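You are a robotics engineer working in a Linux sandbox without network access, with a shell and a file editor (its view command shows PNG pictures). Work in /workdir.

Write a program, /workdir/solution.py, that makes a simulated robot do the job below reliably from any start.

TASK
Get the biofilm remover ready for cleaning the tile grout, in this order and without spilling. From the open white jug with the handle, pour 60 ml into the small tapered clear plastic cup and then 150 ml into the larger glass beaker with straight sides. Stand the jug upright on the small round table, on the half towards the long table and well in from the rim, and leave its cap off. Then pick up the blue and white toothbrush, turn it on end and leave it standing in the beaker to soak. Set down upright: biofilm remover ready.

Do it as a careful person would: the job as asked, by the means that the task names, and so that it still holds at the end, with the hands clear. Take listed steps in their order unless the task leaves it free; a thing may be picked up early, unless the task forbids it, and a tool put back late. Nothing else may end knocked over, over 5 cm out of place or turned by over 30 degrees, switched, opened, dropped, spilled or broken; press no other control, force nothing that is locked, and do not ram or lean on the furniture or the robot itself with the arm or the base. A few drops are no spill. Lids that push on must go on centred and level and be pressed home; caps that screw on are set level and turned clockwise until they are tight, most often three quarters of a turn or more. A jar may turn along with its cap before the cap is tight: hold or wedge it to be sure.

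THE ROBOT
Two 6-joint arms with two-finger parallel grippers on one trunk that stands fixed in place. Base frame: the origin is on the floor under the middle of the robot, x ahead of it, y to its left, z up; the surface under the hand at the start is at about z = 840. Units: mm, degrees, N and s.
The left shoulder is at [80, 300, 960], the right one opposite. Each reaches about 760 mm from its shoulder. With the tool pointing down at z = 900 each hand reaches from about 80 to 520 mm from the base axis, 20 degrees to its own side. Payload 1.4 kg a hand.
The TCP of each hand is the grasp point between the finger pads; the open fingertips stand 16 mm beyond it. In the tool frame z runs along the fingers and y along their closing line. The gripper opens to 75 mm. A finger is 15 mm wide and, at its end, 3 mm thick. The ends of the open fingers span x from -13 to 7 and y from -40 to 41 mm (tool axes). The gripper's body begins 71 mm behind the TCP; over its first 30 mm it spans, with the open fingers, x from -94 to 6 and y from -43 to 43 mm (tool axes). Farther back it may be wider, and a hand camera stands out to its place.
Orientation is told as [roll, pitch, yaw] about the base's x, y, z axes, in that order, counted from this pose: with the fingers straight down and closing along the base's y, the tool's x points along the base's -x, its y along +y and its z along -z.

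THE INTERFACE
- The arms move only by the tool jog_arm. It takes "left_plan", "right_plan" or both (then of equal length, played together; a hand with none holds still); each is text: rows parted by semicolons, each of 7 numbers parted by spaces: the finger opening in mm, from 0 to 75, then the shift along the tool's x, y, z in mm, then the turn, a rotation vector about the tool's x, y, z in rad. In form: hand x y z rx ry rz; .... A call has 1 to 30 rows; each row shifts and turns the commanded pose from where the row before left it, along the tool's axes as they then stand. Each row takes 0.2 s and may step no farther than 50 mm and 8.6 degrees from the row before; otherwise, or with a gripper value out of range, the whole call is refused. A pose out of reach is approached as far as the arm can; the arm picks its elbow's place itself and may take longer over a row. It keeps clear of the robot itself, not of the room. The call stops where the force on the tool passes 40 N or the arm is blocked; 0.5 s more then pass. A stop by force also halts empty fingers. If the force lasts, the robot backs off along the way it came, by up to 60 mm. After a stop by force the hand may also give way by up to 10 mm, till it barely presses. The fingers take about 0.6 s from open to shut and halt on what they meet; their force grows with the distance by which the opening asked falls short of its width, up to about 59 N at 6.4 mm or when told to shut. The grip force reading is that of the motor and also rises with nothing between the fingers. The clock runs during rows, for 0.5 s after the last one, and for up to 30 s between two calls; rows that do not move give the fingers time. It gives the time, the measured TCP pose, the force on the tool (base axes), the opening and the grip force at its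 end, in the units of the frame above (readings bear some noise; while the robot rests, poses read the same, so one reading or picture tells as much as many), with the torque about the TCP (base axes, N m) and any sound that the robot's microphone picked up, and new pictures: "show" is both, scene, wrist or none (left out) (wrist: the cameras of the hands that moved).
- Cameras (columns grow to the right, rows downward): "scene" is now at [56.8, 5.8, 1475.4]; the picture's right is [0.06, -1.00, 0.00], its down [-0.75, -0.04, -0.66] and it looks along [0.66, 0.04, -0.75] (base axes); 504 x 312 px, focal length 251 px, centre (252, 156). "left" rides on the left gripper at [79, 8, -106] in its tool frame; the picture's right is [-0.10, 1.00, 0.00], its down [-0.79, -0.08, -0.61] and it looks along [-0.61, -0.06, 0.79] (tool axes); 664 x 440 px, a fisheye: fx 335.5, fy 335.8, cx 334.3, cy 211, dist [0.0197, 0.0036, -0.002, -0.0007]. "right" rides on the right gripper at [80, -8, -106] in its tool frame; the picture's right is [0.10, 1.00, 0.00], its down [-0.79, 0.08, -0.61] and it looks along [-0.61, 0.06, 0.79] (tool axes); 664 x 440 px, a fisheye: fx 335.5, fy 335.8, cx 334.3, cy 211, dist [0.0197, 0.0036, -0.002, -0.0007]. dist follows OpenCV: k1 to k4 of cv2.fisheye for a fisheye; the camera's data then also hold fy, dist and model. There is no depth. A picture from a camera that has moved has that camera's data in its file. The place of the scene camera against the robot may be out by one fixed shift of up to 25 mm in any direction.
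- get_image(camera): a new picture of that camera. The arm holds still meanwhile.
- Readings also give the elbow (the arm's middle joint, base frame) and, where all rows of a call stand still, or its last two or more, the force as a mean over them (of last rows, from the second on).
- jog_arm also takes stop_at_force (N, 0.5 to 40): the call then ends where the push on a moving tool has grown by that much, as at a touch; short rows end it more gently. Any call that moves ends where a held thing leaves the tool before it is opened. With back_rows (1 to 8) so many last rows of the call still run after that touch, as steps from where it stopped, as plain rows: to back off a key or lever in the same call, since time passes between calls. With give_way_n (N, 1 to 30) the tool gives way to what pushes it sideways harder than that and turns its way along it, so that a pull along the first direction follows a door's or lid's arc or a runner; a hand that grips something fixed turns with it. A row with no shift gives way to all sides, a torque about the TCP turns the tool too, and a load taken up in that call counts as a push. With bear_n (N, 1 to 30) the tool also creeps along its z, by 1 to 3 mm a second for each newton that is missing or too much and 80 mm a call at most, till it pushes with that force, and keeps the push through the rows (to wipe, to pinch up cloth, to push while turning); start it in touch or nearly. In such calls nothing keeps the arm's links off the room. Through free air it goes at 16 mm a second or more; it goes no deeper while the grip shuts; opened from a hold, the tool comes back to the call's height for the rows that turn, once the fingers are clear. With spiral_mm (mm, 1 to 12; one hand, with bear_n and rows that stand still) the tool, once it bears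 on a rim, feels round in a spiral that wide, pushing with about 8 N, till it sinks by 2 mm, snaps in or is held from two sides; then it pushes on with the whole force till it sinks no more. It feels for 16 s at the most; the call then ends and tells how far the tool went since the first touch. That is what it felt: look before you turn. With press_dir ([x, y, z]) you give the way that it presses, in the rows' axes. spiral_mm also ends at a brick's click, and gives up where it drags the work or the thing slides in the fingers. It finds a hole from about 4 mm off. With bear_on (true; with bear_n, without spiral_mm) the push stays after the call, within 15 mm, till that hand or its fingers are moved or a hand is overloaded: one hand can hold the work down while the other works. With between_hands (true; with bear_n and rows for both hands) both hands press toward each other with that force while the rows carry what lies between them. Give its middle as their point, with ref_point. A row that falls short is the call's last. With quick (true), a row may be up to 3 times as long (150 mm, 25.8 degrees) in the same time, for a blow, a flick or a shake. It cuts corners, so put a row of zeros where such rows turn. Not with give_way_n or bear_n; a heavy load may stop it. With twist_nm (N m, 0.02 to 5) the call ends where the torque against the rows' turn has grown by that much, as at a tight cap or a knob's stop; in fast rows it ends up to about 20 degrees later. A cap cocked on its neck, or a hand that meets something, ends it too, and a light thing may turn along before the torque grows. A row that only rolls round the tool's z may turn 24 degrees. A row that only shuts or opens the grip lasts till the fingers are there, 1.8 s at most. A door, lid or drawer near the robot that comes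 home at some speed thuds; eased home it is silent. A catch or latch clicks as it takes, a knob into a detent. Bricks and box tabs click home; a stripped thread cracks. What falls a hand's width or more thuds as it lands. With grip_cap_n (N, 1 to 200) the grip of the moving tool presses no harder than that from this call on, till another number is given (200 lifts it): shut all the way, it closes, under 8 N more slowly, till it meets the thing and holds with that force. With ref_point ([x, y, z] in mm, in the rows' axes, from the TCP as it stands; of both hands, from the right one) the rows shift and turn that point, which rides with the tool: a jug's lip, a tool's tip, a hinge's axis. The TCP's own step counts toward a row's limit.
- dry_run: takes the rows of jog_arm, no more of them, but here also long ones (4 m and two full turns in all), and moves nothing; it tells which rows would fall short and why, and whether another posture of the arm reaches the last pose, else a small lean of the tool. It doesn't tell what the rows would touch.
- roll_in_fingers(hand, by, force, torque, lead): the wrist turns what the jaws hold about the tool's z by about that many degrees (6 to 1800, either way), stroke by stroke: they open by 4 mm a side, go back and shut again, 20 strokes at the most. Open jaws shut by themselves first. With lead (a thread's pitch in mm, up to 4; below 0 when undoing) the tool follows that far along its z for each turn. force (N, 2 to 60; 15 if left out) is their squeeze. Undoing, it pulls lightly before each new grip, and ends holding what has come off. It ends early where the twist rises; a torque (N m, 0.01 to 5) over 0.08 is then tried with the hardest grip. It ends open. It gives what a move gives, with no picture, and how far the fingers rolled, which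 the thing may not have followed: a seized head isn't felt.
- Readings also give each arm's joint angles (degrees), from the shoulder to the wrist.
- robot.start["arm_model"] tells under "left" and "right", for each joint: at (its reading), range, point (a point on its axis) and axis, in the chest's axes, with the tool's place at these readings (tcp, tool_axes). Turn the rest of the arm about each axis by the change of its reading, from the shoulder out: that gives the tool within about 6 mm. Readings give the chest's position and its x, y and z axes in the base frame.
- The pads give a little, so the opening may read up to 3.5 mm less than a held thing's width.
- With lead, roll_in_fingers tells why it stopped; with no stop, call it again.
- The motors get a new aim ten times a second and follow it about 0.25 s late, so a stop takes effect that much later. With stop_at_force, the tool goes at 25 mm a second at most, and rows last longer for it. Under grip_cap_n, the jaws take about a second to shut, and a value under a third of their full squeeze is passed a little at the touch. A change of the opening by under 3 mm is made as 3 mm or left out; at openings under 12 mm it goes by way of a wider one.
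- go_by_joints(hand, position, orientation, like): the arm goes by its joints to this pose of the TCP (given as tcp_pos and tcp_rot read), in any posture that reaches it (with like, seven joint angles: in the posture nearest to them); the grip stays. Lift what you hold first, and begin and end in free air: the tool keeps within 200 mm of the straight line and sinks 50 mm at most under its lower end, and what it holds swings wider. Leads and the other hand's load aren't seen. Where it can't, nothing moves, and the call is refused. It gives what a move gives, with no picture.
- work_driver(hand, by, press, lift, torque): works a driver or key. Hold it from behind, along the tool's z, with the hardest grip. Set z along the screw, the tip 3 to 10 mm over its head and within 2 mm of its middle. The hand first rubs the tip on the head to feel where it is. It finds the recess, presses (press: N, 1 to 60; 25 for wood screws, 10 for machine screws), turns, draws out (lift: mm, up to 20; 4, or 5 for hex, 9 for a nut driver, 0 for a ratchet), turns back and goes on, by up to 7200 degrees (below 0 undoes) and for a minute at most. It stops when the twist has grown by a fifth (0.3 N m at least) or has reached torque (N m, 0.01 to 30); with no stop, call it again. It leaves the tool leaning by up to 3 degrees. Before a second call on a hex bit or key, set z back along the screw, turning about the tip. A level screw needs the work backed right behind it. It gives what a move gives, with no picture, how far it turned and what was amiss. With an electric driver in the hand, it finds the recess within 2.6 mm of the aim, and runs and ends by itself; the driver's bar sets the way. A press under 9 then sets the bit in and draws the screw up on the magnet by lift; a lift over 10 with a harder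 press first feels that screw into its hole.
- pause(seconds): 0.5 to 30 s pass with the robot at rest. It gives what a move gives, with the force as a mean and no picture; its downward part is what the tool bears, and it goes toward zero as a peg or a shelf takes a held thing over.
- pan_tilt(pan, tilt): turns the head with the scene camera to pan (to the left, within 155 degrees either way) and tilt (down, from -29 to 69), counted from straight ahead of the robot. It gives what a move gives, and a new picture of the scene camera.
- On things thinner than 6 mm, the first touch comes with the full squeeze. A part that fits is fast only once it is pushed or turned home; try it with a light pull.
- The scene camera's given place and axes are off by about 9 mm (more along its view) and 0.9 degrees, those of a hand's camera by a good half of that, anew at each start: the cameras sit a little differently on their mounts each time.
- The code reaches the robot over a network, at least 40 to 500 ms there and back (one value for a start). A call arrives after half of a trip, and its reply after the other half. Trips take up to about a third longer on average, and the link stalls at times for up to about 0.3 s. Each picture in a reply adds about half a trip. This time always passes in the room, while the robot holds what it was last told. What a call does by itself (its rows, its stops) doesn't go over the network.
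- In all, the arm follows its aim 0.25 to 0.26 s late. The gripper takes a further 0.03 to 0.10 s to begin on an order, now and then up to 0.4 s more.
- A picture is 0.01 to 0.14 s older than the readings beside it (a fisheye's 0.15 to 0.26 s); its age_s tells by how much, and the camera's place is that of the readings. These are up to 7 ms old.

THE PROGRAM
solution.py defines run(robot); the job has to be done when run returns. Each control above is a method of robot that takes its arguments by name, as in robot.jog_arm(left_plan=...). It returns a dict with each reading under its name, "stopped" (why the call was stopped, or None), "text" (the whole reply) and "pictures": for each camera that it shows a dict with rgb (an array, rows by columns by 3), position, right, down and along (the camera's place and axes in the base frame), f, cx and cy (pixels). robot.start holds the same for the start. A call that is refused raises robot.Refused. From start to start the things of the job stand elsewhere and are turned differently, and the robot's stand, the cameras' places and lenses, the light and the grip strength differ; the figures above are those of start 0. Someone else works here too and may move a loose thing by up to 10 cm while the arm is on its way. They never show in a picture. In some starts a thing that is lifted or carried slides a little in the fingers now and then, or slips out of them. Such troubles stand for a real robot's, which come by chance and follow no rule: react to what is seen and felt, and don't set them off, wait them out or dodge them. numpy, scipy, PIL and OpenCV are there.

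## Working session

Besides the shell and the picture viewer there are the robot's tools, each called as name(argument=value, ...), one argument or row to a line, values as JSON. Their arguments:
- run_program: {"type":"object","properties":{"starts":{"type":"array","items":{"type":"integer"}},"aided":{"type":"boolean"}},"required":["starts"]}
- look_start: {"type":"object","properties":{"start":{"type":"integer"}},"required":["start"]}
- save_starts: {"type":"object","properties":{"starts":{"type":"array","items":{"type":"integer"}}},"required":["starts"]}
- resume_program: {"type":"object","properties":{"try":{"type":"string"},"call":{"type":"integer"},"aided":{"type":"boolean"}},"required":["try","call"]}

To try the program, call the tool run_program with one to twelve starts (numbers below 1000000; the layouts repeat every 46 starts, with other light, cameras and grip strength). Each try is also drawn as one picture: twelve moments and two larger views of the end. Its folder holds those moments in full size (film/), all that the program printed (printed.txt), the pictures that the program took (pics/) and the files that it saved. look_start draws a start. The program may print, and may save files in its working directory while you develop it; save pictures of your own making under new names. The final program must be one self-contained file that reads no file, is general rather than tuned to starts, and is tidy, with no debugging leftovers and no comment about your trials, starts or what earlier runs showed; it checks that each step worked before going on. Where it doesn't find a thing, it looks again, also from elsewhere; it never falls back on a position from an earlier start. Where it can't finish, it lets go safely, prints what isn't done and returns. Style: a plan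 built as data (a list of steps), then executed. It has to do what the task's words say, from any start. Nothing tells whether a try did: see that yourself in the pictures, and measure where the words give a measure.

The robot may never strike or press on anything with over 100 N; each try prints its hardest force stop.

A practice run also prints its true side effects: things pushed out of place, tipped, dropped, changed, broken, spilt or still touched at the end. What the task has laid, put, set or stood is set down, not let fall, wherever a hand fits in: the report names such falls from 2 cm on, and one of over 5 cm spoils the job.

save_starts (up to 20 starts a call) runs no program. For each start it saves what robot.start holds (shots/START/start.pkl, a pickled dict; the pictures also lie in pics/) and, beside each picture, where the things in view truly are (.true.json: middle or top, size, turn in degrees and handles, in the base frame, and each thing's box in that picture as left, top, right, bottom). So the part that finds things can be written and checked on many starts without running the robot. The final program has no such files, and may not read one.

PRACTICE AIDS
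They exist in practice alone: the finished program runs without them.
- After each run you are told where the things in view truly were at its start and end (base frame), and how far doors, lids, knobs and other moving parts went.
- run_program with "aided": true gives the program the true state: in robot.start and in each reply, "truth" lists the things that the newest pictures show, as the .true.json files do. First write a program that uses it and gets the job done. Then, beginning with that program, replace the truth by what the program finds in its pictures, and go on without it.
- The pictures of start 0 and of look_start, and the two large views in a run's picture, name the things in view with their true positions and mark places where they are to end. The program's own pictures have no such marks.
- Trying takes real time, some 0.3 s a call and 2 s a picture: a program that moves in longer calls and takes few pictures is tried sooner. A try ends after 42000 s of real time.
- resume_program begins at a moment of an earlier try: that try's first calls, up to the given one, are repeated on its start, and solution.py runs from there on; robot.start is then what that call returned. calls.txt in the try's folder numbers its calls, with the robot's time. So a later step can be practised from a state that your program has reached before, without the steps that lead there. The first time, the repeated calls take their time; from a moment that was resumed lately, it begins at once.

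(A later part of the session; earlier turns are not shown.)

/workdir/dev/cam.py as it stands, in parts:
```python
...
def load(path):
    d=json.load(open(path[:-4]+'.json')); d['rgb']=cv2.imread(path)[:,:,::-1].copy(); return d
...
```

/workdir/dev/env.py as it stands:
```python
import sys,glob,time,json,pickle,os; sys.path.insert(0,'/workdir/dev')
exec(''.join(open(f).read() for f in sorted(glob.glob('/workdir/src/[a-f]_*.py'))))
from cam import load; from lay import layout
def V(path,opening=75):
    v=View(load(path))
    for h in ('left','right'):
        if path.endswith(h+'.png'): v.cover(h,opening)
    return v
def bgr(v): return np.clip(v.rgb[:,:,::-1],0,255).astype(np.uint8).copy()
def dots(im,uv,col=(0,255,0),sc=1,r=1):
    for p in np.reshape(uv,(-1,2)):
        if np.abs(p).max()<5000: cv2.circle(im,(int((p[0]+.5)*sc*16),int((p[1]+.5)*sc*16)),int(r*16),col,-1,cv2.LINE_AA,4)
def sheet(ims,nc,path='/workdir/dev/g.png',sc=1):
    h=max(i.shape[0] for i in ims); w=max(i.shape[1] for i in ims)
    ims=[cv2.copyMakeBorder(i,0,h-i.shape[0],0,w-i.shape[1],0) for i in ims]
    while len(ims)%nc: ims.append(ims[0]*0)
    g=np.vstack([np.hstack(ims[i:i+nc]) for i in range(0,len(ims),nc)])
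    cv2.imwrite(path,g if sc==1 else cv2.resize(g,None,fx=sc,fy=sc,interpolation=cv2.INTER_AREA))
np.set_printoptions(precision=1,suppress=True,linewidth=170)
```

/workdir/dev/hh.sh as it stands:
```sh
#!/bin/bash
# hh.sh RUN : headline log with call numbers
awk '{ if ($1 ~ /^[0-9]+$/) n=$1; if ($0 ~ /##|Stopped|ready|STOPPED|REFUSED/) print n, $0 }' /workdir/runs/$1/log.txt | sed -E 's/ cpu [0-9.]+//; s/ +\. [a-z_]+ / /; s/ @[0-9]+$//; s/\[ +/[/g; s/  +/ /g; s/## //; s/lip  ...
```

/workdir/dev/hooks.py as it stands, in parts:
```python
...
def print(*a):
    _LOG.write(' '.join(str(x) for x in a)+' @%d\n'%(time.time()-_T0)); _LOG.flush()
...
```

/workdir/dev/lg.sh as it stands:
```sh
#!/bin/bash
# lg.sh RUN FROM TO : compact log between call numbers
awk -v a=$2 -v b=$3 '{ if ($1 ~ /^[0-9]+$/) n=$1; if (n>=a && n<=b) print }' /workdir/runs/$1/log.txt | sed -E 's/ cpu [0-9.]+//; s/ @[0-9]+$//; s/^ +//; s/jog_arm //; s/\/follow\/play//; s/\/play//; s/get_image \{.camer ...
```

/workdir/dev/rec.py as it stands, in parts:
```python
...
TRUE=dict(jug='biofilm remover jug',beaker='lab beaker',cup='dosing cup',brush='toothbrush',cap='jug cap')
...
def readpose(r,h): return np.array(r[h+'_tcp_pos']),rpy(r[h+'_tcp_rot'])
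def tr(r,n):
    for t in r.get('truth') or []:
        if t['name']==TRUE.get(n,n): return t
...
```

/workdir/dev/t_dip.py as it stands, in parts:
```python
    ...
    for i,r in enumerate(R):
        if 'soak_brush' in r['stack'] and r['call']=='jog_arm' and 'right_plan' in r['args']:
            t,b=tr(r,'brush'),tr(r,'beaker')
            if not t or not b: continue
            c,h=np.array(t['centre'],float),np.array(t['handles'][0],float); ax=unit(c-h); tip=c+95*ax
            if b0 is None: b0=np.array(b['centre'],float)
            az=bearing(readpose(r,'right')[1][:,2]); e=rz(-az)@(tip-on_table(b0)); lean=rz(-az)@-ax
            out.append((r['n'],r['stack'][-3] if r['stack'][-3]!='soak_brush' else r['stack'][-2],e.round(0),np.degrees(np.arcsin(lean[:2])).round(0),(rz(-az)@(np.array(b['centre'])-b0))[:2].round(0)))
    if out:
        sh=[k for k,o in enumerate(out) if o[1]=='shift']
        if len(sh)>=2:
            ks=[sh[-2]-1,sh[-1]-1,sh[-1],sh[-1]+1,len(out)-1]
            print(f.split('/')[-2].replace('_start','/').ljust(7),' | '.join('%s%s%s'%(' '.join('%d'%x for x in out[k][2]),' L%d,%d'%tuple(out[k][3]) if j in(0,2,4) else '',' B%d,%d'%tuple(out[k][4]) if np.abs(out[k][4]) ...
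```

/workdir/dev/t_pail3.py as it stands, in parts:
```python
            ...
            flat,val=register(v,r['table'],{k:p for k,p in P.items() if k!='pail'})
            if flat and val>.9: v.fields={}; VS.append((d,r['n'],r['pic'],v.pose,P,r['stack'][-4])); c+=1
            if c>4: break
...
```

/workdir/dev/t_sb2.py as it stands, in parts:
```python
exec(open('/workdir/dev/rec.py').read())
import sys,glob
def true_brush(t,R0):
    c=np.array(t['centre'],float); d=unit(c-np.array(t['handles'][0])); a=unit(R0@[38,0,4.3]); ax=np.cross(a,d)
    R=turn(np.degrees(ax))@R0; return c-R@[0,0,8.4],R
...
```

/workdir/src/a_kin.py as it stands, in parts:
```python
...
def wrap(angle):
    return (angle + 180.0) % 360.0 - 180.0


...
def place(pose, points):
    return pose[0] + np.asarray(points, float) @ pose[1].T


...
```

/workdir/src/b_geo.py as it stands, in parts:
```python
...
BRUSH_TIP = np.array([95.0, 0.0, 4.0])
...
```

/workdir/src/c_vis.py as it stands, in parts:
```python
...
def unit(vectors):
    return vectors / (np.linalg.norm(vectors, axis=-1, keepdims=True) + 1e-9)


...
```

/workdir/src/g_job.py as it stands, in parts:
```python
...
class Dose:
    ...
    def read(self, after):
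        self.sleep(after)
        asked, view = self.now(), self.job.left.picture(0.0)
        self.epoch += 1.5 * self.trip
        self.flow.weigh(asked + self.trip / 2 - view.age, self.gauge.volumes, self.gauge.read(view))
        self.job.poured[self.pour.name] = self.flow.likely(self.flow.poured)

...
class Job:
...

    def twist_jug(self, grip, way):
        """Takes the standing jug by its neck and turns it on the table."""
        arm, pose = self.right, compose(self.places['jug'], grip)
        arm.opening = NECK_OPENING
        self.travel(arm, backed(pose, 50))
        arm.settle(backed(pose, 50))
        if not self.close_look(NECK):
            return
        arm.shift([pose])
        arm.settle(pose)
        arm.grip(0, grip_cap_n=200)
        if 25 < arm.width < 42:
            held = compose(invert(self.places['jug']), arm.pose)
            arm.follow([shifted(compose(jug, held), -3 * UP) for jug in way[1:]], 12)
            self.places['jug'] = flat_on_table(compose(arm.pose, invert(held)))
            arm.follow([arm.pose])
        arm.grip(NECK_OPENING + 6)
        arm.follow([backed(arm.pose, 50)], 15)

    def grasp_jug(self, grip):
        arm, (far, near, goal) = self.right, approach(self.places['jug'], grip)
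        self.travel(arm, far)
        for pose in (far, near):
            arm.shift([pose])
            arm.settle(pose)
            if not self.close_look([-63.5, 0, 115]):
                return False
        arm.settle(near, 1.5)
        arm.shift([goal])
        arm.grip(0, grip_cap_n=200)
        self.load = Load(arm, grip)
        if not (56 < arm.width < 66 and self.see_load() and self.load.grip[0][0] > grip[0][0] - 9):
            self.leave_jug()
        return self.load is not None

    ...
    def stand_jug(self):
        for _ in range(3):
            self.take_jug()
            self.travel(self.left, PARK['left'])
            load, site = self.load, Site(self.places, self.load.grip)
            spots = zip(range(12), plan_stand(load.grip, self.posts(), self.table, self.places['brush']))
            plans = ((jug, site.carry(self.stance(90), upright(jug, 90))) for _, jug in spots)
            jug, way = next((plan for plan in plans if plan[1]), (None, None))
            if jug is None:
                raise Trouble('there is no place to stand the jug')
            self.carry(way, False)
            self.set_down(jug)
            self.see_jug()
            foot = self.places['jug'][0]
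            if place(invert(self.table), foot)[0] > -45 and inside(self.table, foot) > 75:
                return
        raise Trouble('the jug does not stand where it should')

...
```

run_program(
  starts=[18,23,24,30,35,38,25,27],
  aided=true,
)

```text
start 18: the program ran to its end; ended at 157 s after 61 calls; force stops 0; side effects: none; picture: runs/029_start18/film.png
truly, at the start (base frame, mm): biofilm remover jug middle [553.0, -182.0, 938.0], turned -137.0 degrees; dosing cup middle [711.0, -93.0, 874.0], turned -44.0 degrees; lab beaker middle [621.0, 32.0, 887.0], turned 135.0 degrees; round table end top [730.0, -158.0, 840.0], turned 135.0 degrees; toothbrush middle [516.0, -49.0, 848.0], turned -135.0 degrees; jug cap middle [594.0, -297.0, 851.0], turned 135.0 degrees; stirring rod middle [665.0, 396.0, 843.0], turned 143.0 degrees; measuring jug middle [403.0, 615.0, 912.0], turned 155.0 degrees; pail handle middle [756.0, -271.0, 912.0], turned to -0.0 degrees (shut 0.0, open 251.0); meter hood middle [625.0, 639.0, 904.0], turned to -0.0 degrees (shut 0.0, open 105.0); tablet pail middle [823.0, -204.0, 930.0], turned 135.0 degrees
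truly, at the end (base frame, mm): biofilm remover jug middle [553.0, -182.0, 938.0], turned -137.0 degrees; dosing cup middle [711.0, -93.0, 874.0], turned -44.0 degrees; lab beaker middle [621.0, 31.0, 887.0], turned 135.0 degrees; round table end top [730.0, -158.0, 840.0], turned 135.0 degrees; toothbrush middle [622.0, 53.0, 927.0], turned -90.0 degrees; stirring rod middle [665.0, 396.0, 843.0], turned 143.0 degrees; meter hood middle [625.0, 639.0, 904.0], turned to -0.0 degrees (shut 0.0, open 105.0); jug cap middle [594.0, -297.0, 851.0], turned 135.0 degrees
truly, parts that move: pail handle turns from 0 (shut) to 251 (open) degrees: -0 at the start, -0 to -0 on the way, -0 at the end; meter hood turns from 0 (shut) to 105 (open) degrees: -0 at the start, -0 to -0 on the way, -0 at the end

start 23: the program ran to its end; ended at 146 s after 58 calls; force stops 0; side effects: none; picture: runs/029_start23/film.png
truly, at the start (base frame, mm): biofilm remover jug middle [628.0, -156.0, 938.0], turned -150.0 degrees; dosing cup middle [717.0, -25.0, 874.0], turned -128.0 degrees; lab beaker middle [621.0, 32.0, 887.0], turned 135.0 degrees; round table end top [730.0, -158.0, 840.0], turned 135.0 degrees; toothbrush middle [513.0, -90.0, 848.0], turned -114.0 degrees; jug cap middle [594.0, -297.0, 851.0], turned 135.0 degrees; stirring rod middle [665.0, 396.0, 843.0], turned 143.0 degrees; measuring jug middle [403.0, 615.0, 912.0], turned 155.0 degrees; pail handle middle [756.0, -271.0, 912.0], turned to -0.0 degrees (shut 0.0, open 251.0); meter hood middle [625.0, 639.0, 904.0], turned to -0.0 degrees (shut 0.0, open 105.0); tablet pail middle [823.0, -204.0, 930.0], turned 135.0 degrees
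truly, at the end (base frame, mm): biofilm remover jug middle [628.0, -156.0, 938.0], turned -150.0 degrees; dosing cup middle [717.0, -25.0, 874.0], turned -128.0 degrees; lab beaker middle [621.0, 32.0, 887.0], turned 135.0 degrees; round table end top [730.0, -158.0, 840.0], turned 135.0 degrees; toothbrush middle [631.0, 50.0, 931.0], turned -118.0 degrees; measuring jug middle [403.0, 615.0, 912.0], turned 155.0 degrees; stirring rod middle [665.0, 396.0, 843.0], turned 143.0 degrees; meter hood middle [625.0, 639.0, 904.0], turned to -0.0 degrees (shut 0.0, open 105.0); jug cap middle [594.0, -297.0, 851.0], turned 135.0 degrees
truly, parts that move: pail handle turns from 0 (shut) to 251 (open) degrees: -0 at the start, -0 to -0 on the way, -0 at the end; meter hood turns from 0 (shut) to 105 (open) degrees: -0 at the start, -0 to -0 on the way, -0 at the end

start 24: the program ran to its end; ended at 221 s after 110 calls; force stops 0; side effects: none; picture: runs/029_start24/film.png
truly, at the start (base frame, mm): biofilm remover jug middle [542.0, -172.0, 938.0], turned 119.0 degrees; dosing cup middle [699.0, -61.0, 874.0], turned 130.0 degrees; lab beaker middle [621.0, 32.0, 887.0], turned 135.0 degrees; round table end top [730.0, -158.0, 840.0], turned 135.0 degrees; toothbrush middle [516.0, -49.0, 848.0], turned -135.0 degrees; jug cap middle [594.0, -297.0, 851.0], turned 135.0 degrees; stirring rod middle [665.0, 396.0, 843.0], turned 143.0 degrees; measuring jug middle [403.0, 615.0, 912.0], turned 155.0 degrees; pail handle middle [756.0, -271.0, 912.0], turned to -0.0 degrees (shut 0.0, open 251.0); meter hood middle [625.0, 639.0, 904.0], turned to -0.0 degrees (shut 0.0, open 105.0); tablet pail middle [823.0, -204.0, 930.0],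 turned 135.0 degrees
truly, at the end (base frame, mm): biofilm remover jug middle [636.0, -157.0, 938.0], turned 154.0 degrees; dosing cup middle [699.0, -61.0, 874.0], turned 130.0 degrees; lab beaker middle [621.0, 32.0, 887.0], turned 135.0 degrees; round table end top [730.0, -158.0, 840.0], turned 135.0 degrees; toothbrush middle [634.0, 47.0, 931.0], turned -139.0 degrees; measuring jug middle [403.0, 615.0, 912.0], turned 155.0 degrees; stirring rod middle [665.0, 396.0, 843.0], turned 143.0 degrees; meter hood middle [625.0, 639.0, 904.0], turned to -0.0 degrees (shut 0.0, open 105.0); jug cap middle [594.0, -297.0, 851.0], turned 135.0 degrees
truly, parts that move: pail handle turns from 0 (shut) to 251 (open) degrees: -0 at the start, -0 to -0 on the way, -0 at the end; meter hood turns from 0 (shut) to 105 (open) degrees: -0 at the start, -0 to -0 on the way, -0 at the end

start 30: the program ran to its end; ended at 239 s after 105 calls; force stops 0; side effects: none; picture: runs/029_start30/film.png
truly, at the start (base frame, mm): biofilm remover jug middle [607.0, -112.0, 938.0], turned 149.0 degrees; dosing cup middle [757.0, 14.0, 874.0], turned -40.0 degrees; lab beaker middle [621.0, 32.0, 887.0], turned 135.0 degrees; round table end top [730.0, -158.0, 840.0], turned 135.0 degrees; toothbrush middle [516.0, -49.0, 848.0], turned -135.0 degrees; jug cap middle [594.0, -297.0, 851.0], turned 135.0 degrees; stirring rod middle [665.0, 396.0, 843.0], turned 143.0 degrees; measuring jug middle [403.0, 615.0, 912.0], turned 155.0 degrees; pail handle middle [756.0, -271.0, 912.0], turned to -0.0 degrees (shut 0.0, open 251.0); meter hood middle [625.0, 639.0, 904.0], turned to -0.0 degrees (shut 0.0, open 105.0); tablet pail middle [823.0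, -204.0, 930.0], turned 135.0 degrees
truly, at the end (base frame, mm): biofilm remover jug middle [637.0, -119.0, 938.0], turned -161.0 degrees; dosing cup middle [757.0, 14.0, 874.0], turned -40.0 degrees; lab beaker middle [621.0, 32.0, 887.0], turned 135.0 degrees; round table end top [730.0, -158.0, 840.0], turned 135.0 degrees; toothbrush middle [634.0, 47.0, 931.0], turned -135.0 degrees; stirring rod middle [665.0, 396.0, 843.0], turned 143.0 degrees; jug cap middle [594.0, -297.0, 851.0], turned 135.0 degrees
truly, parts that move: pail handle turns from 0 (shut) to 251 (open) degrees: -0 at the start, -0 to -0 on the way, -0 at the end; meter hood turns from 0 (shut) to 105 (open) degrees: -0 at the start, -0 to -0 on the way, -0 at the end

start 35: the program ran to its end; ended at 161 s after 60 calls; force stops 0; side effects: none; picture: runs/029_start35/film.png
truly, at the start (base frame, mm): biofilm remover jug middle [606.0, -95.0, 938.0], turned -134.0 degrees; dosing cup middle [695.0, 26.0, 874.0], turned 144.0 degrees; lab beaker middle [621.0, 102.0, 887.0], turned 135.0 degrees; round table end top [730.0, -87.0, 840.0], turned 135.0 degrees; toothbrush middle [465.0, -75.0, 848.0], turned -140.0 degrees; jug cap middle [594.0, -226.0, 851.0], turned 135.0 degrees; stirring rod middle [665.0, 467.0, 843.0], turned 143.0 degrees; pail handle middle [756.0, -201.0, 912.0], turned to -0.0 degrees (shut 0.0, open 251.0); measuring jug middle [403.0, 686.0, 912.0], turned 155.0 degrees
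truly, at the end (base frame, mm): biofilm remover jug middle [606.0, -95.0, 938.0], turned -134.0 degrees; dosing cup middle [695.0, 26.0, 874.0], turned 144.0 degrees; lab beaker middle [621.0, 102.0, 887.0], turned 135.0 degrees; round table end top [730.0, -87.0, 840.0], turned 135.0 degrees; toothbrush middle [634.0, 118.0, 931.0], turned -139.0 degrees; stirring rod middle [665.0, 467.0, 843.0], turned 143.0 degrees
truly, parts that move: pail handle turns from 0 (shut) to 251 (open) degrees: -0 at the start, -0 to -0 on the way, -0 at the end

start 38: the program ran to its end; ended at 327 s after 130 calls; force stops 0; side effects: none; picture: runs/029_start38/film.png
truly, at the start (base frame, mm): biofilm remover jug middle [566.0, -224.0, 938.0], turned -173.0 degrees; dosing cup middle [672.0, -107.0, 874.0], turned -133.0 degrees; lab beaker middle [621.0, -39.0, 887.0], turned 135.0 degrees; toothbrush middle [500.0, -144.0, 848.0], turned 50.0 degrees; measuring jug middle [403.0, 544.0, 912.0], turned 155.0 degrees; stirring rod middle [665.0, 325.0, 843.0], turned 143.0 degrees; meter hood middle [625.0, 568.0, 904.0], turned to -0.0 degrees (shut 0.0, open 105.0); pail handle middle [756.0, -342.0, 912.0], turned to -0.0 degrees (shut 0.0, open 251.0); turbidity meter middle [658.0, 601.0, 858.0], turned 135.0 degrees; tablet pail middle [823.0, -275.0, 930.0], turned 135.0 degrees; pail lid middle [823.0, -275.0, 1015.0], turned 135.0 degrees
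truly, at the end (base frame, mm): biofilm remover jug middle [629.0, -196.0, 938.0], turned 171.0 degrees; dosing cup middle [672.0, -107.0, 874.0], turned -133.0 degrees; lab beaker middle [621.0, -39.0, 887.0], turned 135.0 degrees; round table end top [730.0, -228.0, 840.0], turned 135.0 degrees; toothbrush middle [634.0, -23.0, 931.0], turned -131.0 degrees; measuring jug middle [403.0, 544.0, 912.0], turned 155.0 degrees; meter hood middle [625.0, 568.0, 904.0], turned to -0.0 degrees (shut 0.0, open 105.0); stirring rod middle [665.0, 325.0, 843.0], turned 143.0 degrees; jug cap middle [594.0, -368.0, 851.0], turned 135.0 degrees
truly, parts that move: meter hood turns from 0 (shut) to 105 (open) degrees: -0 at the start, -0 to -0 on the way, -0 at the end; pail handle turns from 0 (shut) to 251 (open) degrees: -0 at the start, -0 to -0 on the way, -0 at the end

start 25: the program ran to its end; ended at 209 s after 86 calls; force stops 0; side effects: none; picture: runs/029_start25/film.png
truly, at the start (base frame, mm): biofilm remover jug middle [567.0, -75.0, 938.0], turned 67.0 degrees; dosing cup middle [668.0, 12.0, 874.0], turned -111.0 degrees; lab beaker middle [621.0, 102.0, 887.0], turned 135.0 degrees; round table end top [730.0, -87.0, 840.0], turned 135.0 degrees; toothbrush middle [499.0, -7.0, 848.0], turned 49.0 degrees; jug cap middle [594.0, -226.0, 851.0], turned 135.0 degrees; stirring rod middle [665.0, 467.0, 843.0], turned 143.0 degrees; pail handle middle [756.0, -201.0, 912.0], turned to -0.0 degrees (shut 0.0, open 251.0)
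truly, at the end (base frame, mm): biofilm remover jug middle [575.0, -75.0, 938.0], turned 73.0 degrees; dosing cup middle [668.0, 12.0, 874.0], turned -111.0 degrees; lab beaker middle [621.0, 102.0, 887.0], turned 135.0 degrees; round table end top [730.0, -87.0, 840.0], turned 135.0 degrees; toothbrush middle [635.0, 118.0, 931.0], turned -141.0 degrees; stirring rod middle [665.0, 467.0, 843.0], turned 143.0 degrees
truly, parts that move: pail handle turns from 0 (shut) to 251 (open) degrees: -0 at the start, -0 to -0 on the way, -0 at the end

start 27: the program ran to its end; ended at 255 s after 120 calls; force stops 0; side effects: none; picture: runs/029_start27/film.png
truly, at the start (base frame, mm): biofilm remover jug middle [590.0, -94.0, 938.0], turned 65.0 degrees; dosing cup middle [735.0, 25.0, 874.0], turned 79.0 degrees; lab beaker middle [621.0, 102.0, 887.0], turned 135.0 degrees; round table end top [730.0, -87.0, 840.0], turned 135.0 degrees; toothbrush middle [507.0, -12.0, 848.0], turned 29.0 degrees; jug cap middle [594.0, -226.0, 851.0], turned 135.0 degrees; stirring rod middle [665.0, 467.0, 843.0], turned 143.0 degrees; pail handle middle [756.0, -201.0, 912.0], turned to -0.0 degrees (shut 0.0, open 251.0); measuring jug middle [403.0, 686.0, 912.0], turned 155.0 degrees
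truly, at the end (base frame, mm): biofilm remover jug middle [626.0, -31.0, 938.0], turned -152.0 degrees; dosing cup middle [735.0, 25.0, 874.0], turned 79.0 degrees; lab beaker middle [621.0, 102.0, 887.0], turned 135.0 degrees; round table end top [730.0, -87.0, 840.0], turned 135.0 degrees; toothbrush middle [639.0, 110.0, 931.0], turned -160.0 degrees; stirring rod middle [665.0, 467.0, 843.0], turned 143.0 degrees
truly, parts that move: pail handle turns from 0 (shut) to 251 (open) degrees: -0 at the start, -0 to -0 on the way, -0 at the end
```

```bash
cd /workdir; for s in 18 23 24 30 35 38 25 27; do echo "== $s: $(dev/hh.sh 029_start$s | grep -v 'survey\|park\|END\|take_brush\|soak' | cut -c1-70 | tr '\n' ';')"; grep "held brush\|brush_stands" runs/029_start$s/log.txt | cut -c1-110; done; python3 - <<'E'
s=open('/workdir/dev/t_dip.py').read()
s=s.replace("exec(open('/workdir/dev/rec.py').read())","exec(open('/workdir/dev/t_sb2.py').read().split('if __name__')[0])")
s=s.replace("c,h=np.array(t['centre'],float),np.array(t['handles'][0],float); ax=unit(c-h); tip=c+95*ax","""if r['brush_grip'] is not None: R0=readpose(r,'right')[1]@r['brush_grip'][1].T
            tb=true_brush(t,R0); tip=place(tb,BRUSH_TIP); ax=tb[1][:,0]""")
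s=s.replace("""        sh=[k for k,o in enumerate(out) if o[1]=='shift']
        if len(sh)>=2:
            ks=[sh[-2]-1,sh[-1]-1,sh[-1],sh[-1]+1,len(out)-1]""","""        sh=[k for k,o in enumerate(out) if o[1]=='shift']
        if len(sh)>=4:
            ks=[sh[-4]-1,sh[-3]-1,sh[-2]-1,sh[-2],sh[-2]+1,len(out)-1]""").replace("if j in(0,2,4)","if j in(0,1,3,5)")
open('/workdir/dev/t_dip.py','w').write(s)
E
python3 dev/t_dip.py 029
```

```text
== 18: 40 WATCH beaker az 176 dist 311 high 138;46 WATCH beaker az 176 dist 312 high 136;49 WATCH beaker az 141 dist 289 high 185;61 Biofilm remover ready: about 0 ml in the cup, 0 ml in the beaker.;
      . locate held brush 1.29 moved [-7.8  5.4  7.7] turn [ 3.   2.4 -1. ] cpu 0.4 @377
 59 get_image {'camera': 'left'} soak_brush/g/brush_stands/picture @420
      . brush_stands True cpu 0.0 @420
== 23: 38 WATCH beaker az -180 dist 296 high 130;46 WATCH beaker az -179 dist 297 high 129;49 WATCH beaker az 108 dist 297 high 190;58 Biofilm remover ready: about 0 ml in the cup, 0 ml in the beaker.;
      . locate held brush 1.47 moved [-5.5 -1.9  2.5] turn [ 2.2 -0.7  1. ] cpu 0.4 @376
 56 get_image {'camera': 'left'} soak_brush/g/brush_stands/picture @406
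      . brush_stands True cpu 0.0 @406
== 24: 90 WATCH beaker az 179 dist 315 high 140;97 WATCH beaker az 180 dist 300 high 161;100 WATCH beaker az 101 dist 320 high 166;110 Biofilm remover ready: about 0 ml in the cup, 0 ml in the beaker.;
      . locate held brush 1.53 moved [-0.6 -5.   9.8] turn [ 1.7 -6.   0.6] cpu 0.3 @574
108 get_image {'camera': 'left'} soak_brush/g/brush_stands/picture @600
      . brush_stands True cpu 0.1 @600
== 30: 88 WATCH beaker az 175 dist 331 high 206;94 WATCH beaker az 176 dist 327 high 213;97 WATCH beaker az 123 dist 294 high 188;105 Biofilm remover ready: about 0 ml in the cup, 0 ml in the beaker.;
      . locate held brush 1.35 moved [0.2 1.8 4. ] turn [ 1.1 -1.8 -1. ] cpu 0.4 @580
103 get_image {'camera': 'left'} soak_brush/g/brush_stands/picture @606
      . brush_stands True cpu 0.1 @606
== 35: 39 WATCH beaker az -180 dist 303 high 139;46 WATCH beaker az -180 dist 296 high 128;49 WATCH beaker az 109 dist 293 high 168;60 Biofilm remover ready: about 0 ml in the cup, 0 ml in the beaker.;
      . locate held brush 1.49 moved [ 3.1  5.7 -5.9] turn [ 0.9 -2.7 -0.2] cpu 0.4 @405
 58 get_image {'camera': 'left'} soak_brush/g/brush_stands/picture @442
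      . brush_stands True cpu 0.1 @442
== 38: 25 DROPPED;110 WATCH beaker az 167 dist 309 high 144;117 WATCH beaker az 169 dist 311 high 142;120 WATCH beaker az 108 dist 283 high 185;130 Biofilm remover ready: about 0 ml in the cup, 0 ml in the beaker.;
      . locate held brush 1.54 moved [ 31.7  -8.5 -14.6] turn [ 1.8 -1.3  0.4] cpu 0.4 @739
128 get_image {'camera': 'left'} soak_brush/g/brush_stands/picture @762
      . brush_stands True cpu 0.1 @762
== 25: 66 WATCH beaker az 162 dist 314 high 138;72 WATCH beaker az 162 dist 305 high 135;75 WATCH beaker az 125 dist 294 high 183;86 Biofilm remover ready: about 0 ml in the cup, 0 ml in the beaker.;
      . locate held brush 1.30 moved [  7.5   6.1 -26.2] turn [-1.3  5.6  1. ] cpu 0.3 @515
 84 get_image {'camera': 'left'} soak_brush/g/brush_stands/picture @539
      . brush_stands True cpu 0.1 @539
== 27: 29 TROUBLE the toothbrush is out of reach;101 WATCH beaker az 168 dist 329 high 195;107 WATCH beaker az 170 dist 328 high 188;110 WATCH beaker az 130 dist 297 high 211;120 Biofilm remover ready: about 0 ml in the cup, 0 ml in the beaker.;
      . locate held brush 1.41 moved [ 18.2  -0.5 -26.3] turn [-3.   0.2  0. ] cpu 0.4 @621
118 get_image {'camera': 'left'} soak_brush/g/brush_stands/picture @646
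      . brush_stands True cpu 0.0 @646
```

```bash
cd /workdir; python3 - <<'E'
s=open('/workdir/dev/t_dip.py').read()
s=s.replace("r['stack'][-3] if r['stack'][-3]!='soak_brush' else r['stack'][-2]","r['stack'][-4]").replace("if 'soak_brush' in r['stack'] and","if {'soak_brush','poise_brush'}&set(r['stack']) and")
open('/workdir/dev/t_dip.py','w').write(s)
E
python3 dev/t_dip.py 029;  dev/lg.sh 029_start27 8 32 130 | grep -v "nudge\|search"; dev/lg.sh 029_start38 18 40 130 | grep -v "nudge\|search"
```

```text
029/18  5 14 133 L-2,0 | 5 -4 109 L-1,3 | 5 -5 53 | -4 -7 4 L6,3 | -10 -10 -2 | -10 -10 -2 L18,14
029/23  4 3 131 L-3,1 | 4 2 114 L-1,1 | 4 2 51 | -7 -3 4 L7,1 | -16 -6 4 | -16 -6 4 L25,7
029/24  14 -10 139 L-5,3 | 6 6 114 L0,-3 | 5 4 51 | 0 2 4 L6,-1 | -19 12 5 | -19 12 5 L27,-8
029/25  3 8 105 L6,-3 | 3 6 112 L0,-1 | 3 6 52 | -11 6 4 L8,0 | -17 1 4 | -17 1 4 L26,3
029/27  18 -8 102 L2,-1 | 6 8 112 L-1,-3 | 4 9 51 | -4 5 4 L6,-2 | -18 10 5 | -18 10 5 L26,-8
029/30  8 4 137 L-3,1 | 6 7 117 L0,0 | 2 8 54 | -9 4 4 L7,-2 | -22 3 5 | -22 3 5 L28,-2
029/35  16 2 122 L-3,1 | 1 8 115 L2,-1 | -2 4 52 | -8 4 13 L7,-3 | -16 13 5 | -17 13 5 L26,-9
029/38  22 -15 109 L-3,-1 | 5 5 114 L-1,-1 | 2 6 51 | -8 5 4 L7,-1 | -19 -6 5 | -19 -6 5 L27,6
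8 t=20.4 left travel/steer [466.5, 74.4, 1041.1] w 75.1 
9 IMG left survey/look_at/look/picture
. register 0.93 2.37 turn [-1.7 -4.4 -2.8] shift [3.6 3.1 -0.3]
10 t=25.6 left travel/steer [298.9, 383.3, 1023.2] w 75.1 
. find beaker True err [3.4 6.5] 
. find cup True err [3.1 2.8] 
## take_brush ()
11 t=33.0 right travel/steer [434.9, -46.0, 979.6] w 75.1 
12 IMG right see/look_at/look/picture
. register 0.99 2.31 turn [-3.4 2.2 -0.4] shift [-1.5 -1.1 10.8]
. find brush True err [10.1 12.4] -0
13 t=36.8 right travel/steer [488.3, -12.1, 893.8] w 38.0 
14 t=37.6 right settle/steer [490.1, -13.6, 896.4] w 38.0 
15 t=38.7 right settle/steer [492.2, -14.4, 898.8] w 38.0 
16 IMG right attempt/take_brush/grasp_brush/picture
. find brush True err [20.3 17.7] -2
17 t=41.0 right follow/steer [500.8, -8.9, 879.0] w 38.0 
18 t=41.8 right settle/steer [505.1, -5.7, 873.9] w 38.0 
19 t=42.7 right settle/steer [502.9, -6.7, 866.6] w 38.0 
20 t=44.2 right follow/steer [502.9, -7.1, 865.0] w 38.0 
21 t=47.1 right grasp_brush/grip [504.4, -5.3, 865.2] w 11.0 
22 t=48.8 right follow/steer [490.3, -15.2, 889.5] w 10.8 
23 t=67.8 right follow/steer [506.5, -232.5, 903.7] w 10.8 
24 t=68.9 right follow/steer [509.7, -227.0, 902.1] w 10.8 
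25 t=70.6 right follow/steer [541.0, -221.0, 887.1] w 10.8 
26 t=72.1 right lower_brush/grip [541.0, -221.1, 887.0] w 37.8 
27 t=73.7 right follow/steer [509.9, -229.0, 909.5] w 37.8 
28 t=77.2 right travel/steer [446.4, -249.2, 952.5] w 74.9 
29 IMG right see/look_at/look/picture
. register 0.86 0.63 turn [-1.6 3.1 -0.2] shift [0.8 14.7 8.5]
. find brush True err [13.5 -8.5] -2
## TROUBLE the toothbrush is out of reach
30 t=79.8 left travel/steer [290.6, 388.9, 1023.8] w 75.1 
31 t=83.0 right travel/steer [251.7, -522.8, 1026.6] w 74.9 
32 t=84.1 pan_tilt right _att2/attempt/survey [251.6, -522.8, 1026.5] w 74.9 
. find_table [691.3 -120.5 840. ] 45 1.07
. find pail True err [3.4 0.5] 
. find jug True err [2.5 1.1] 0
. find brush True err [-0.5 1. ] -2
. find cap True err [-6.4 3.2] 
18 t=64.1 right follow/steer [484.7, -237.0, 971.5] w 74.9 
19 t=65.2 right settle/steer [487.2, -236.5, 974.7] w 74.9 
20 IMG right grasp_jug/g/close_look/picture
. locate jug 0.55 moved [2.9 1.9 3.3] turn [1.9 0.2 0.2]
. close_look True offset [-6.9 -2.8 -24.5]
21 t=67.4 right settle/steer [490.2, -235.3, 978.2] w 74.9 
22 t=69.3 right follow/steer [565.1, -224.5, 981.9] w 74.9 
23 t=70.9 right grasp_jug/grip [566.1, -223.8, 981.8] w 60.5 
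24 IMG right grasp_jug/g/see_load/picture
. locate jug 0.74 moved [-1. -2.2 -1.4] turn [-1. 0.6 -0.1]
. see_load True grip [-16.2 2. 111.8] pivot [0.9 12.3 0.2]
25 t=73.1 go_by_joints right _move2/move/jump [576.4, -222.6, 1101.6] w 60.9 
## DROPPED
26 t=74.9 pause right attempt/let_go/wait [576.3, -222.6, 1125.7] w 0.0 
27 t=76.9 right let_go/grip [576.4, -222.7, 1126.0] w 74.9 
28 t=79.0 right follow/steer [480.2, -234.1, 1149.8] w 74.9 
29 t=80.1 left travel/steer [289.1, 385.1, 1033.1] w 74.9 
30 t=84.2 right travel/steer [259.9, -516.4, 1053.8] w 74.9 
31 t=85.6 pan_tilt right _att2/attempt/survey [259.9, -516.4, 1053.9] w 74.9 
. find_table [688.5 -267.2 840. ] 44 1.05
. find pail True err [2.3 -6.7] 
. find jug True err [1.4 -5. ] -1
. find brush True err [1.3 -0.5] -1
. find cap True err [-9.8 -0.5] 
32 t=94.0 left travel/steer [504.2, 10.9, 1018.7] w 74.9 
33 IMG left survey/look_at/look/picture
. register 0.83 2.07 turn [-0.8 0.2 1.5] shift [1.6 -8.6 -3.7]
34 t=97.8 left travel/steer [445.1, -53.2, 1019.8] w 74.9 
35 IMG left survey/look_at/look/picture
. register 0.72 2.42 turn [-1.4 0.1 0.9] shift [5.4 -7.7 -7.8]
36 t=104.2 left travel/steer [296.2, 385.2, 1035.2] w 74.9 
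. find beaker True err [3.6 -1.8] 
. find cup True err [1.1 -0.1] 
37 t=111.5 right travel/steer [423.6, -129.6, 985.9] w 74.9 
38 IMG right see/look_at/look/picture
. register 0.90 2.82 turn [-2.8 0.4 1.2] shift [-2. -8.2 8.4]
. find brush True err [7.2 9. ] -1
39 t=117.2 right travel/steer [469.4, -183.1, 903.4] w 38.1 
40 t=118.3 right settle/steer [464.9, -183.3, 896.6] w 38.1 
```

```bash
cd /workdir; cat > dev/moves.py <<'E'
exec(open('/workdir/dev/rec.py').read())
import pickle,sys,glob
for f in sum((sorted(glob.glob(f'/workdir/runs/{p}/rec.pkl')) for p in sys.argv[1:]),[]):
    R=pickle.load(open(f,'rb')); last={}; out=[]
    for r in R:
        for n in TRUE:
            t=tr(r,n)
            if not t: continue
            v=np.r_[t['centre'],t['yaw']]; st=set(r['stack'])
            held=n=='jug' and (r.get('grip') is not None or st&{'twist_jug','leave_jug','grasp_jug','let_go','set_down'}) or n=='brush' and (r.get('brush_grip') is not None or st&{'lower_brush','soak_brush','let_go'} or 'grip' in st)
            if n in last and not held and (np.abs(v-last[n][0])[:3].max()>1.5 or abs(wrap(v[3]-last[n][0][3]))>3) and r['n']-last[n][1]<400:
                out.append('%d(%d) %s %s %s'%(r['n'],last[n][1],n,(v-last[n][0]).astype(int),'/'.join(x for x in r['stack'] if x not in('g','play','steer','follow','_move2'))[-38:]))
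            last[n]=(v,r['n'])
    print(f.split('/')[-2].replace('_start','/'),'; '.join(out))
E
python3 dev/moves.py '029*' '028*'; dev/lg.sh 029_start27 36 60 130 | grep -v "nudge\|search\|locate\|regist" | head -30
```

```text
029/18 
029/23 
029/24 
029/25 39(38) jug [2 1 0 1] lay_brush/carry_brush; 40(39) jug [4 0 0 3] lay_brush/lower_brush; 50(49) brush [-6 -4  0  1] grasp_brush/shift
029/27 25(24) jug [3 1 0 2] lay_brush/lower_brush
029/30 
029/35 
029/38 42(41) jug [ 2 -1  0  1] see/look_at/travel; 46(45) jug [ 4 -2  0  3] see/look_at/travel; 81(80) brush [-1 -4  0  0] take_brush/grasp_brush/settle; 82(81) brush [-16 -88   0  -4] attempt/take_brush/grasp_brush/picture
028/17 
028/21 150(149) beaker [-1 -2  0 -2] _att2/attempt/soak_brush
028/22 158(157) beaker [-4  0  0 -4] _att2/attempt/soak_brush
028/25 175(174) beaker [-15  -8   0 -20] _att2/attempt/soak_brush
028/27 232(231) beaker [16  4  0  5] attempt/soak_brush/shift; 235(234) beaker [8 6 5 0] attempt/soak_brush/shift; 236(235) beaker [-9 -6 -5  0] _att2/attempt/soak_brush/grip; 237(236) beaker [-4 -2  0  3] _att2/attempt/soak_brush; 240(239) jug [ 5 -6  0  8] attempt/survey/travel
028/29 150(149) brush [ 36 -66   0   0] take_brush/grasp_brush/travel
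028/36 
028/4 115(114) brush [ 11 -30   0   7] take_brush/grasp_brush/travel
028/41 171(170) beaker [-1  3  0  7] _att2/attempt/soak_brush
028/43 
028/44 
028/7 178(177) jug [-29  20   0  -5] see/look_at/travel
36 IMG left survey/look_at/look/picture
37 t=101.6 left travel/steer [299.7, 383.5, 1021.9] w 75.1 
. find beaker True err [3.4 6.4] 
. find cup True err [1.8 2.5] 
38 t=107.3 right travel/steer [462.9, -234.7, 947.5] w 74.9 
39 IMG right see/look_at/look/picture
. find brush True err [12.9 -1.8] -1
40 t=112.0 right travel/steer [463.5, -62.3, 1027.4] w 74.9 
41 IMG right see/look_at/look/picture
. find jug True err [8.5 0.8] -2
42 t=123.5 right travel/steer [541.0, -99.5, 1057.3] w 51.7 
43 t=124.3 right settle/steer [545.8, -99.9, 1054.4] w 51.7 
44 IMG right twist_jug/g/close_look/picture
. close_look True offset [3.2 5.9 -7.1]
45 t=126.9 right follow/steer [580.3, -134.4, 1040.4] w 51.7 
46 t=127.8 right settle/steer [579.9, -132.5, 1035.0] w 51.7 
47 t=129.3 right twist_jug/grip [581.2, -132.2, 1035.5] w 33.7 
48 t=132.6 right follow/steer [649.0, -118.3, 1042.4] w 33.5 
49 t=133.4 right follow/steer [649.6, -120.3, 1041.4] w 33.5 
50 t=134.9 right twist_jug/grip [649.7, -120.3, 1041.8] w 57.4 
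51 t=136.2 right follow/steer [623.3, -153.5, 1059.1] w 57.4 
52 t=140.0 right travel/steer [486.4, -74.2, 1032.8] w 75.1 
53 IMG right see/look_at/look/picture
. find jug True err [9.8 0.7] -1
54 t=145.7 right travel/steer [515.8, -48.9, 993.8] w 75.1 
55 t=146.6 right follow/steer [515.8, -50.8, 992.7] w 75.1 
56 IMG right grasp_jug/g/close_look/picture
. close_look True offset [1.6 16.6 -24.4]
57 t=148.7 right follow/steer [535.1, -82.5, 981.8] w 75.1 
58 t=149.5 right settle/steer [536.6, -82.2, 983.8] w 75.1 
```

```bash
cd /workdir; wc -l src/*.py; cat dev/mk.sh; cat dev/mockall.sh; ls runs | tail -12
```

```text
   163 src/a_kin.py
   108 src/b_geo.py
   222 src/c_vis.py
   410 src/d_things.py
   122 src/d_x_gauge.py
   418 src/e_plan.py
   159 src/f_arm.py
   649 src/g_job.py
  2251 total
#!/bin/bash
# mk.sh WATCHDOG extra.py...   builds solution.py with dev hooks
cd /workdir; W=$1; shift
(cat src/[a-z]_*.py; echo; echo "WATCHDOG=$W"; cat dev/hooks.py; for f in "$@"; do cat dev/$f; done) > solution.py
#!/bin/bash
cd /workdir; (timeout 560 python3 dev/mock2.py $(seq 0 2 45) > /tmp/ma.txt 2>&1 &); timeout 560 python3 dev/mock2.py $(seq 1 2 45) > /tmp/mb.txt 2>&1; sleep 8; cat /tmp/ma.txt /tmp/mb.txt | cut -c1-150
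028_start41
028_start43
028_start44
028_start7
029_start18
029_start23
029_start24
029_start25
029_start27
029_start30
029_start35
029_start38
```

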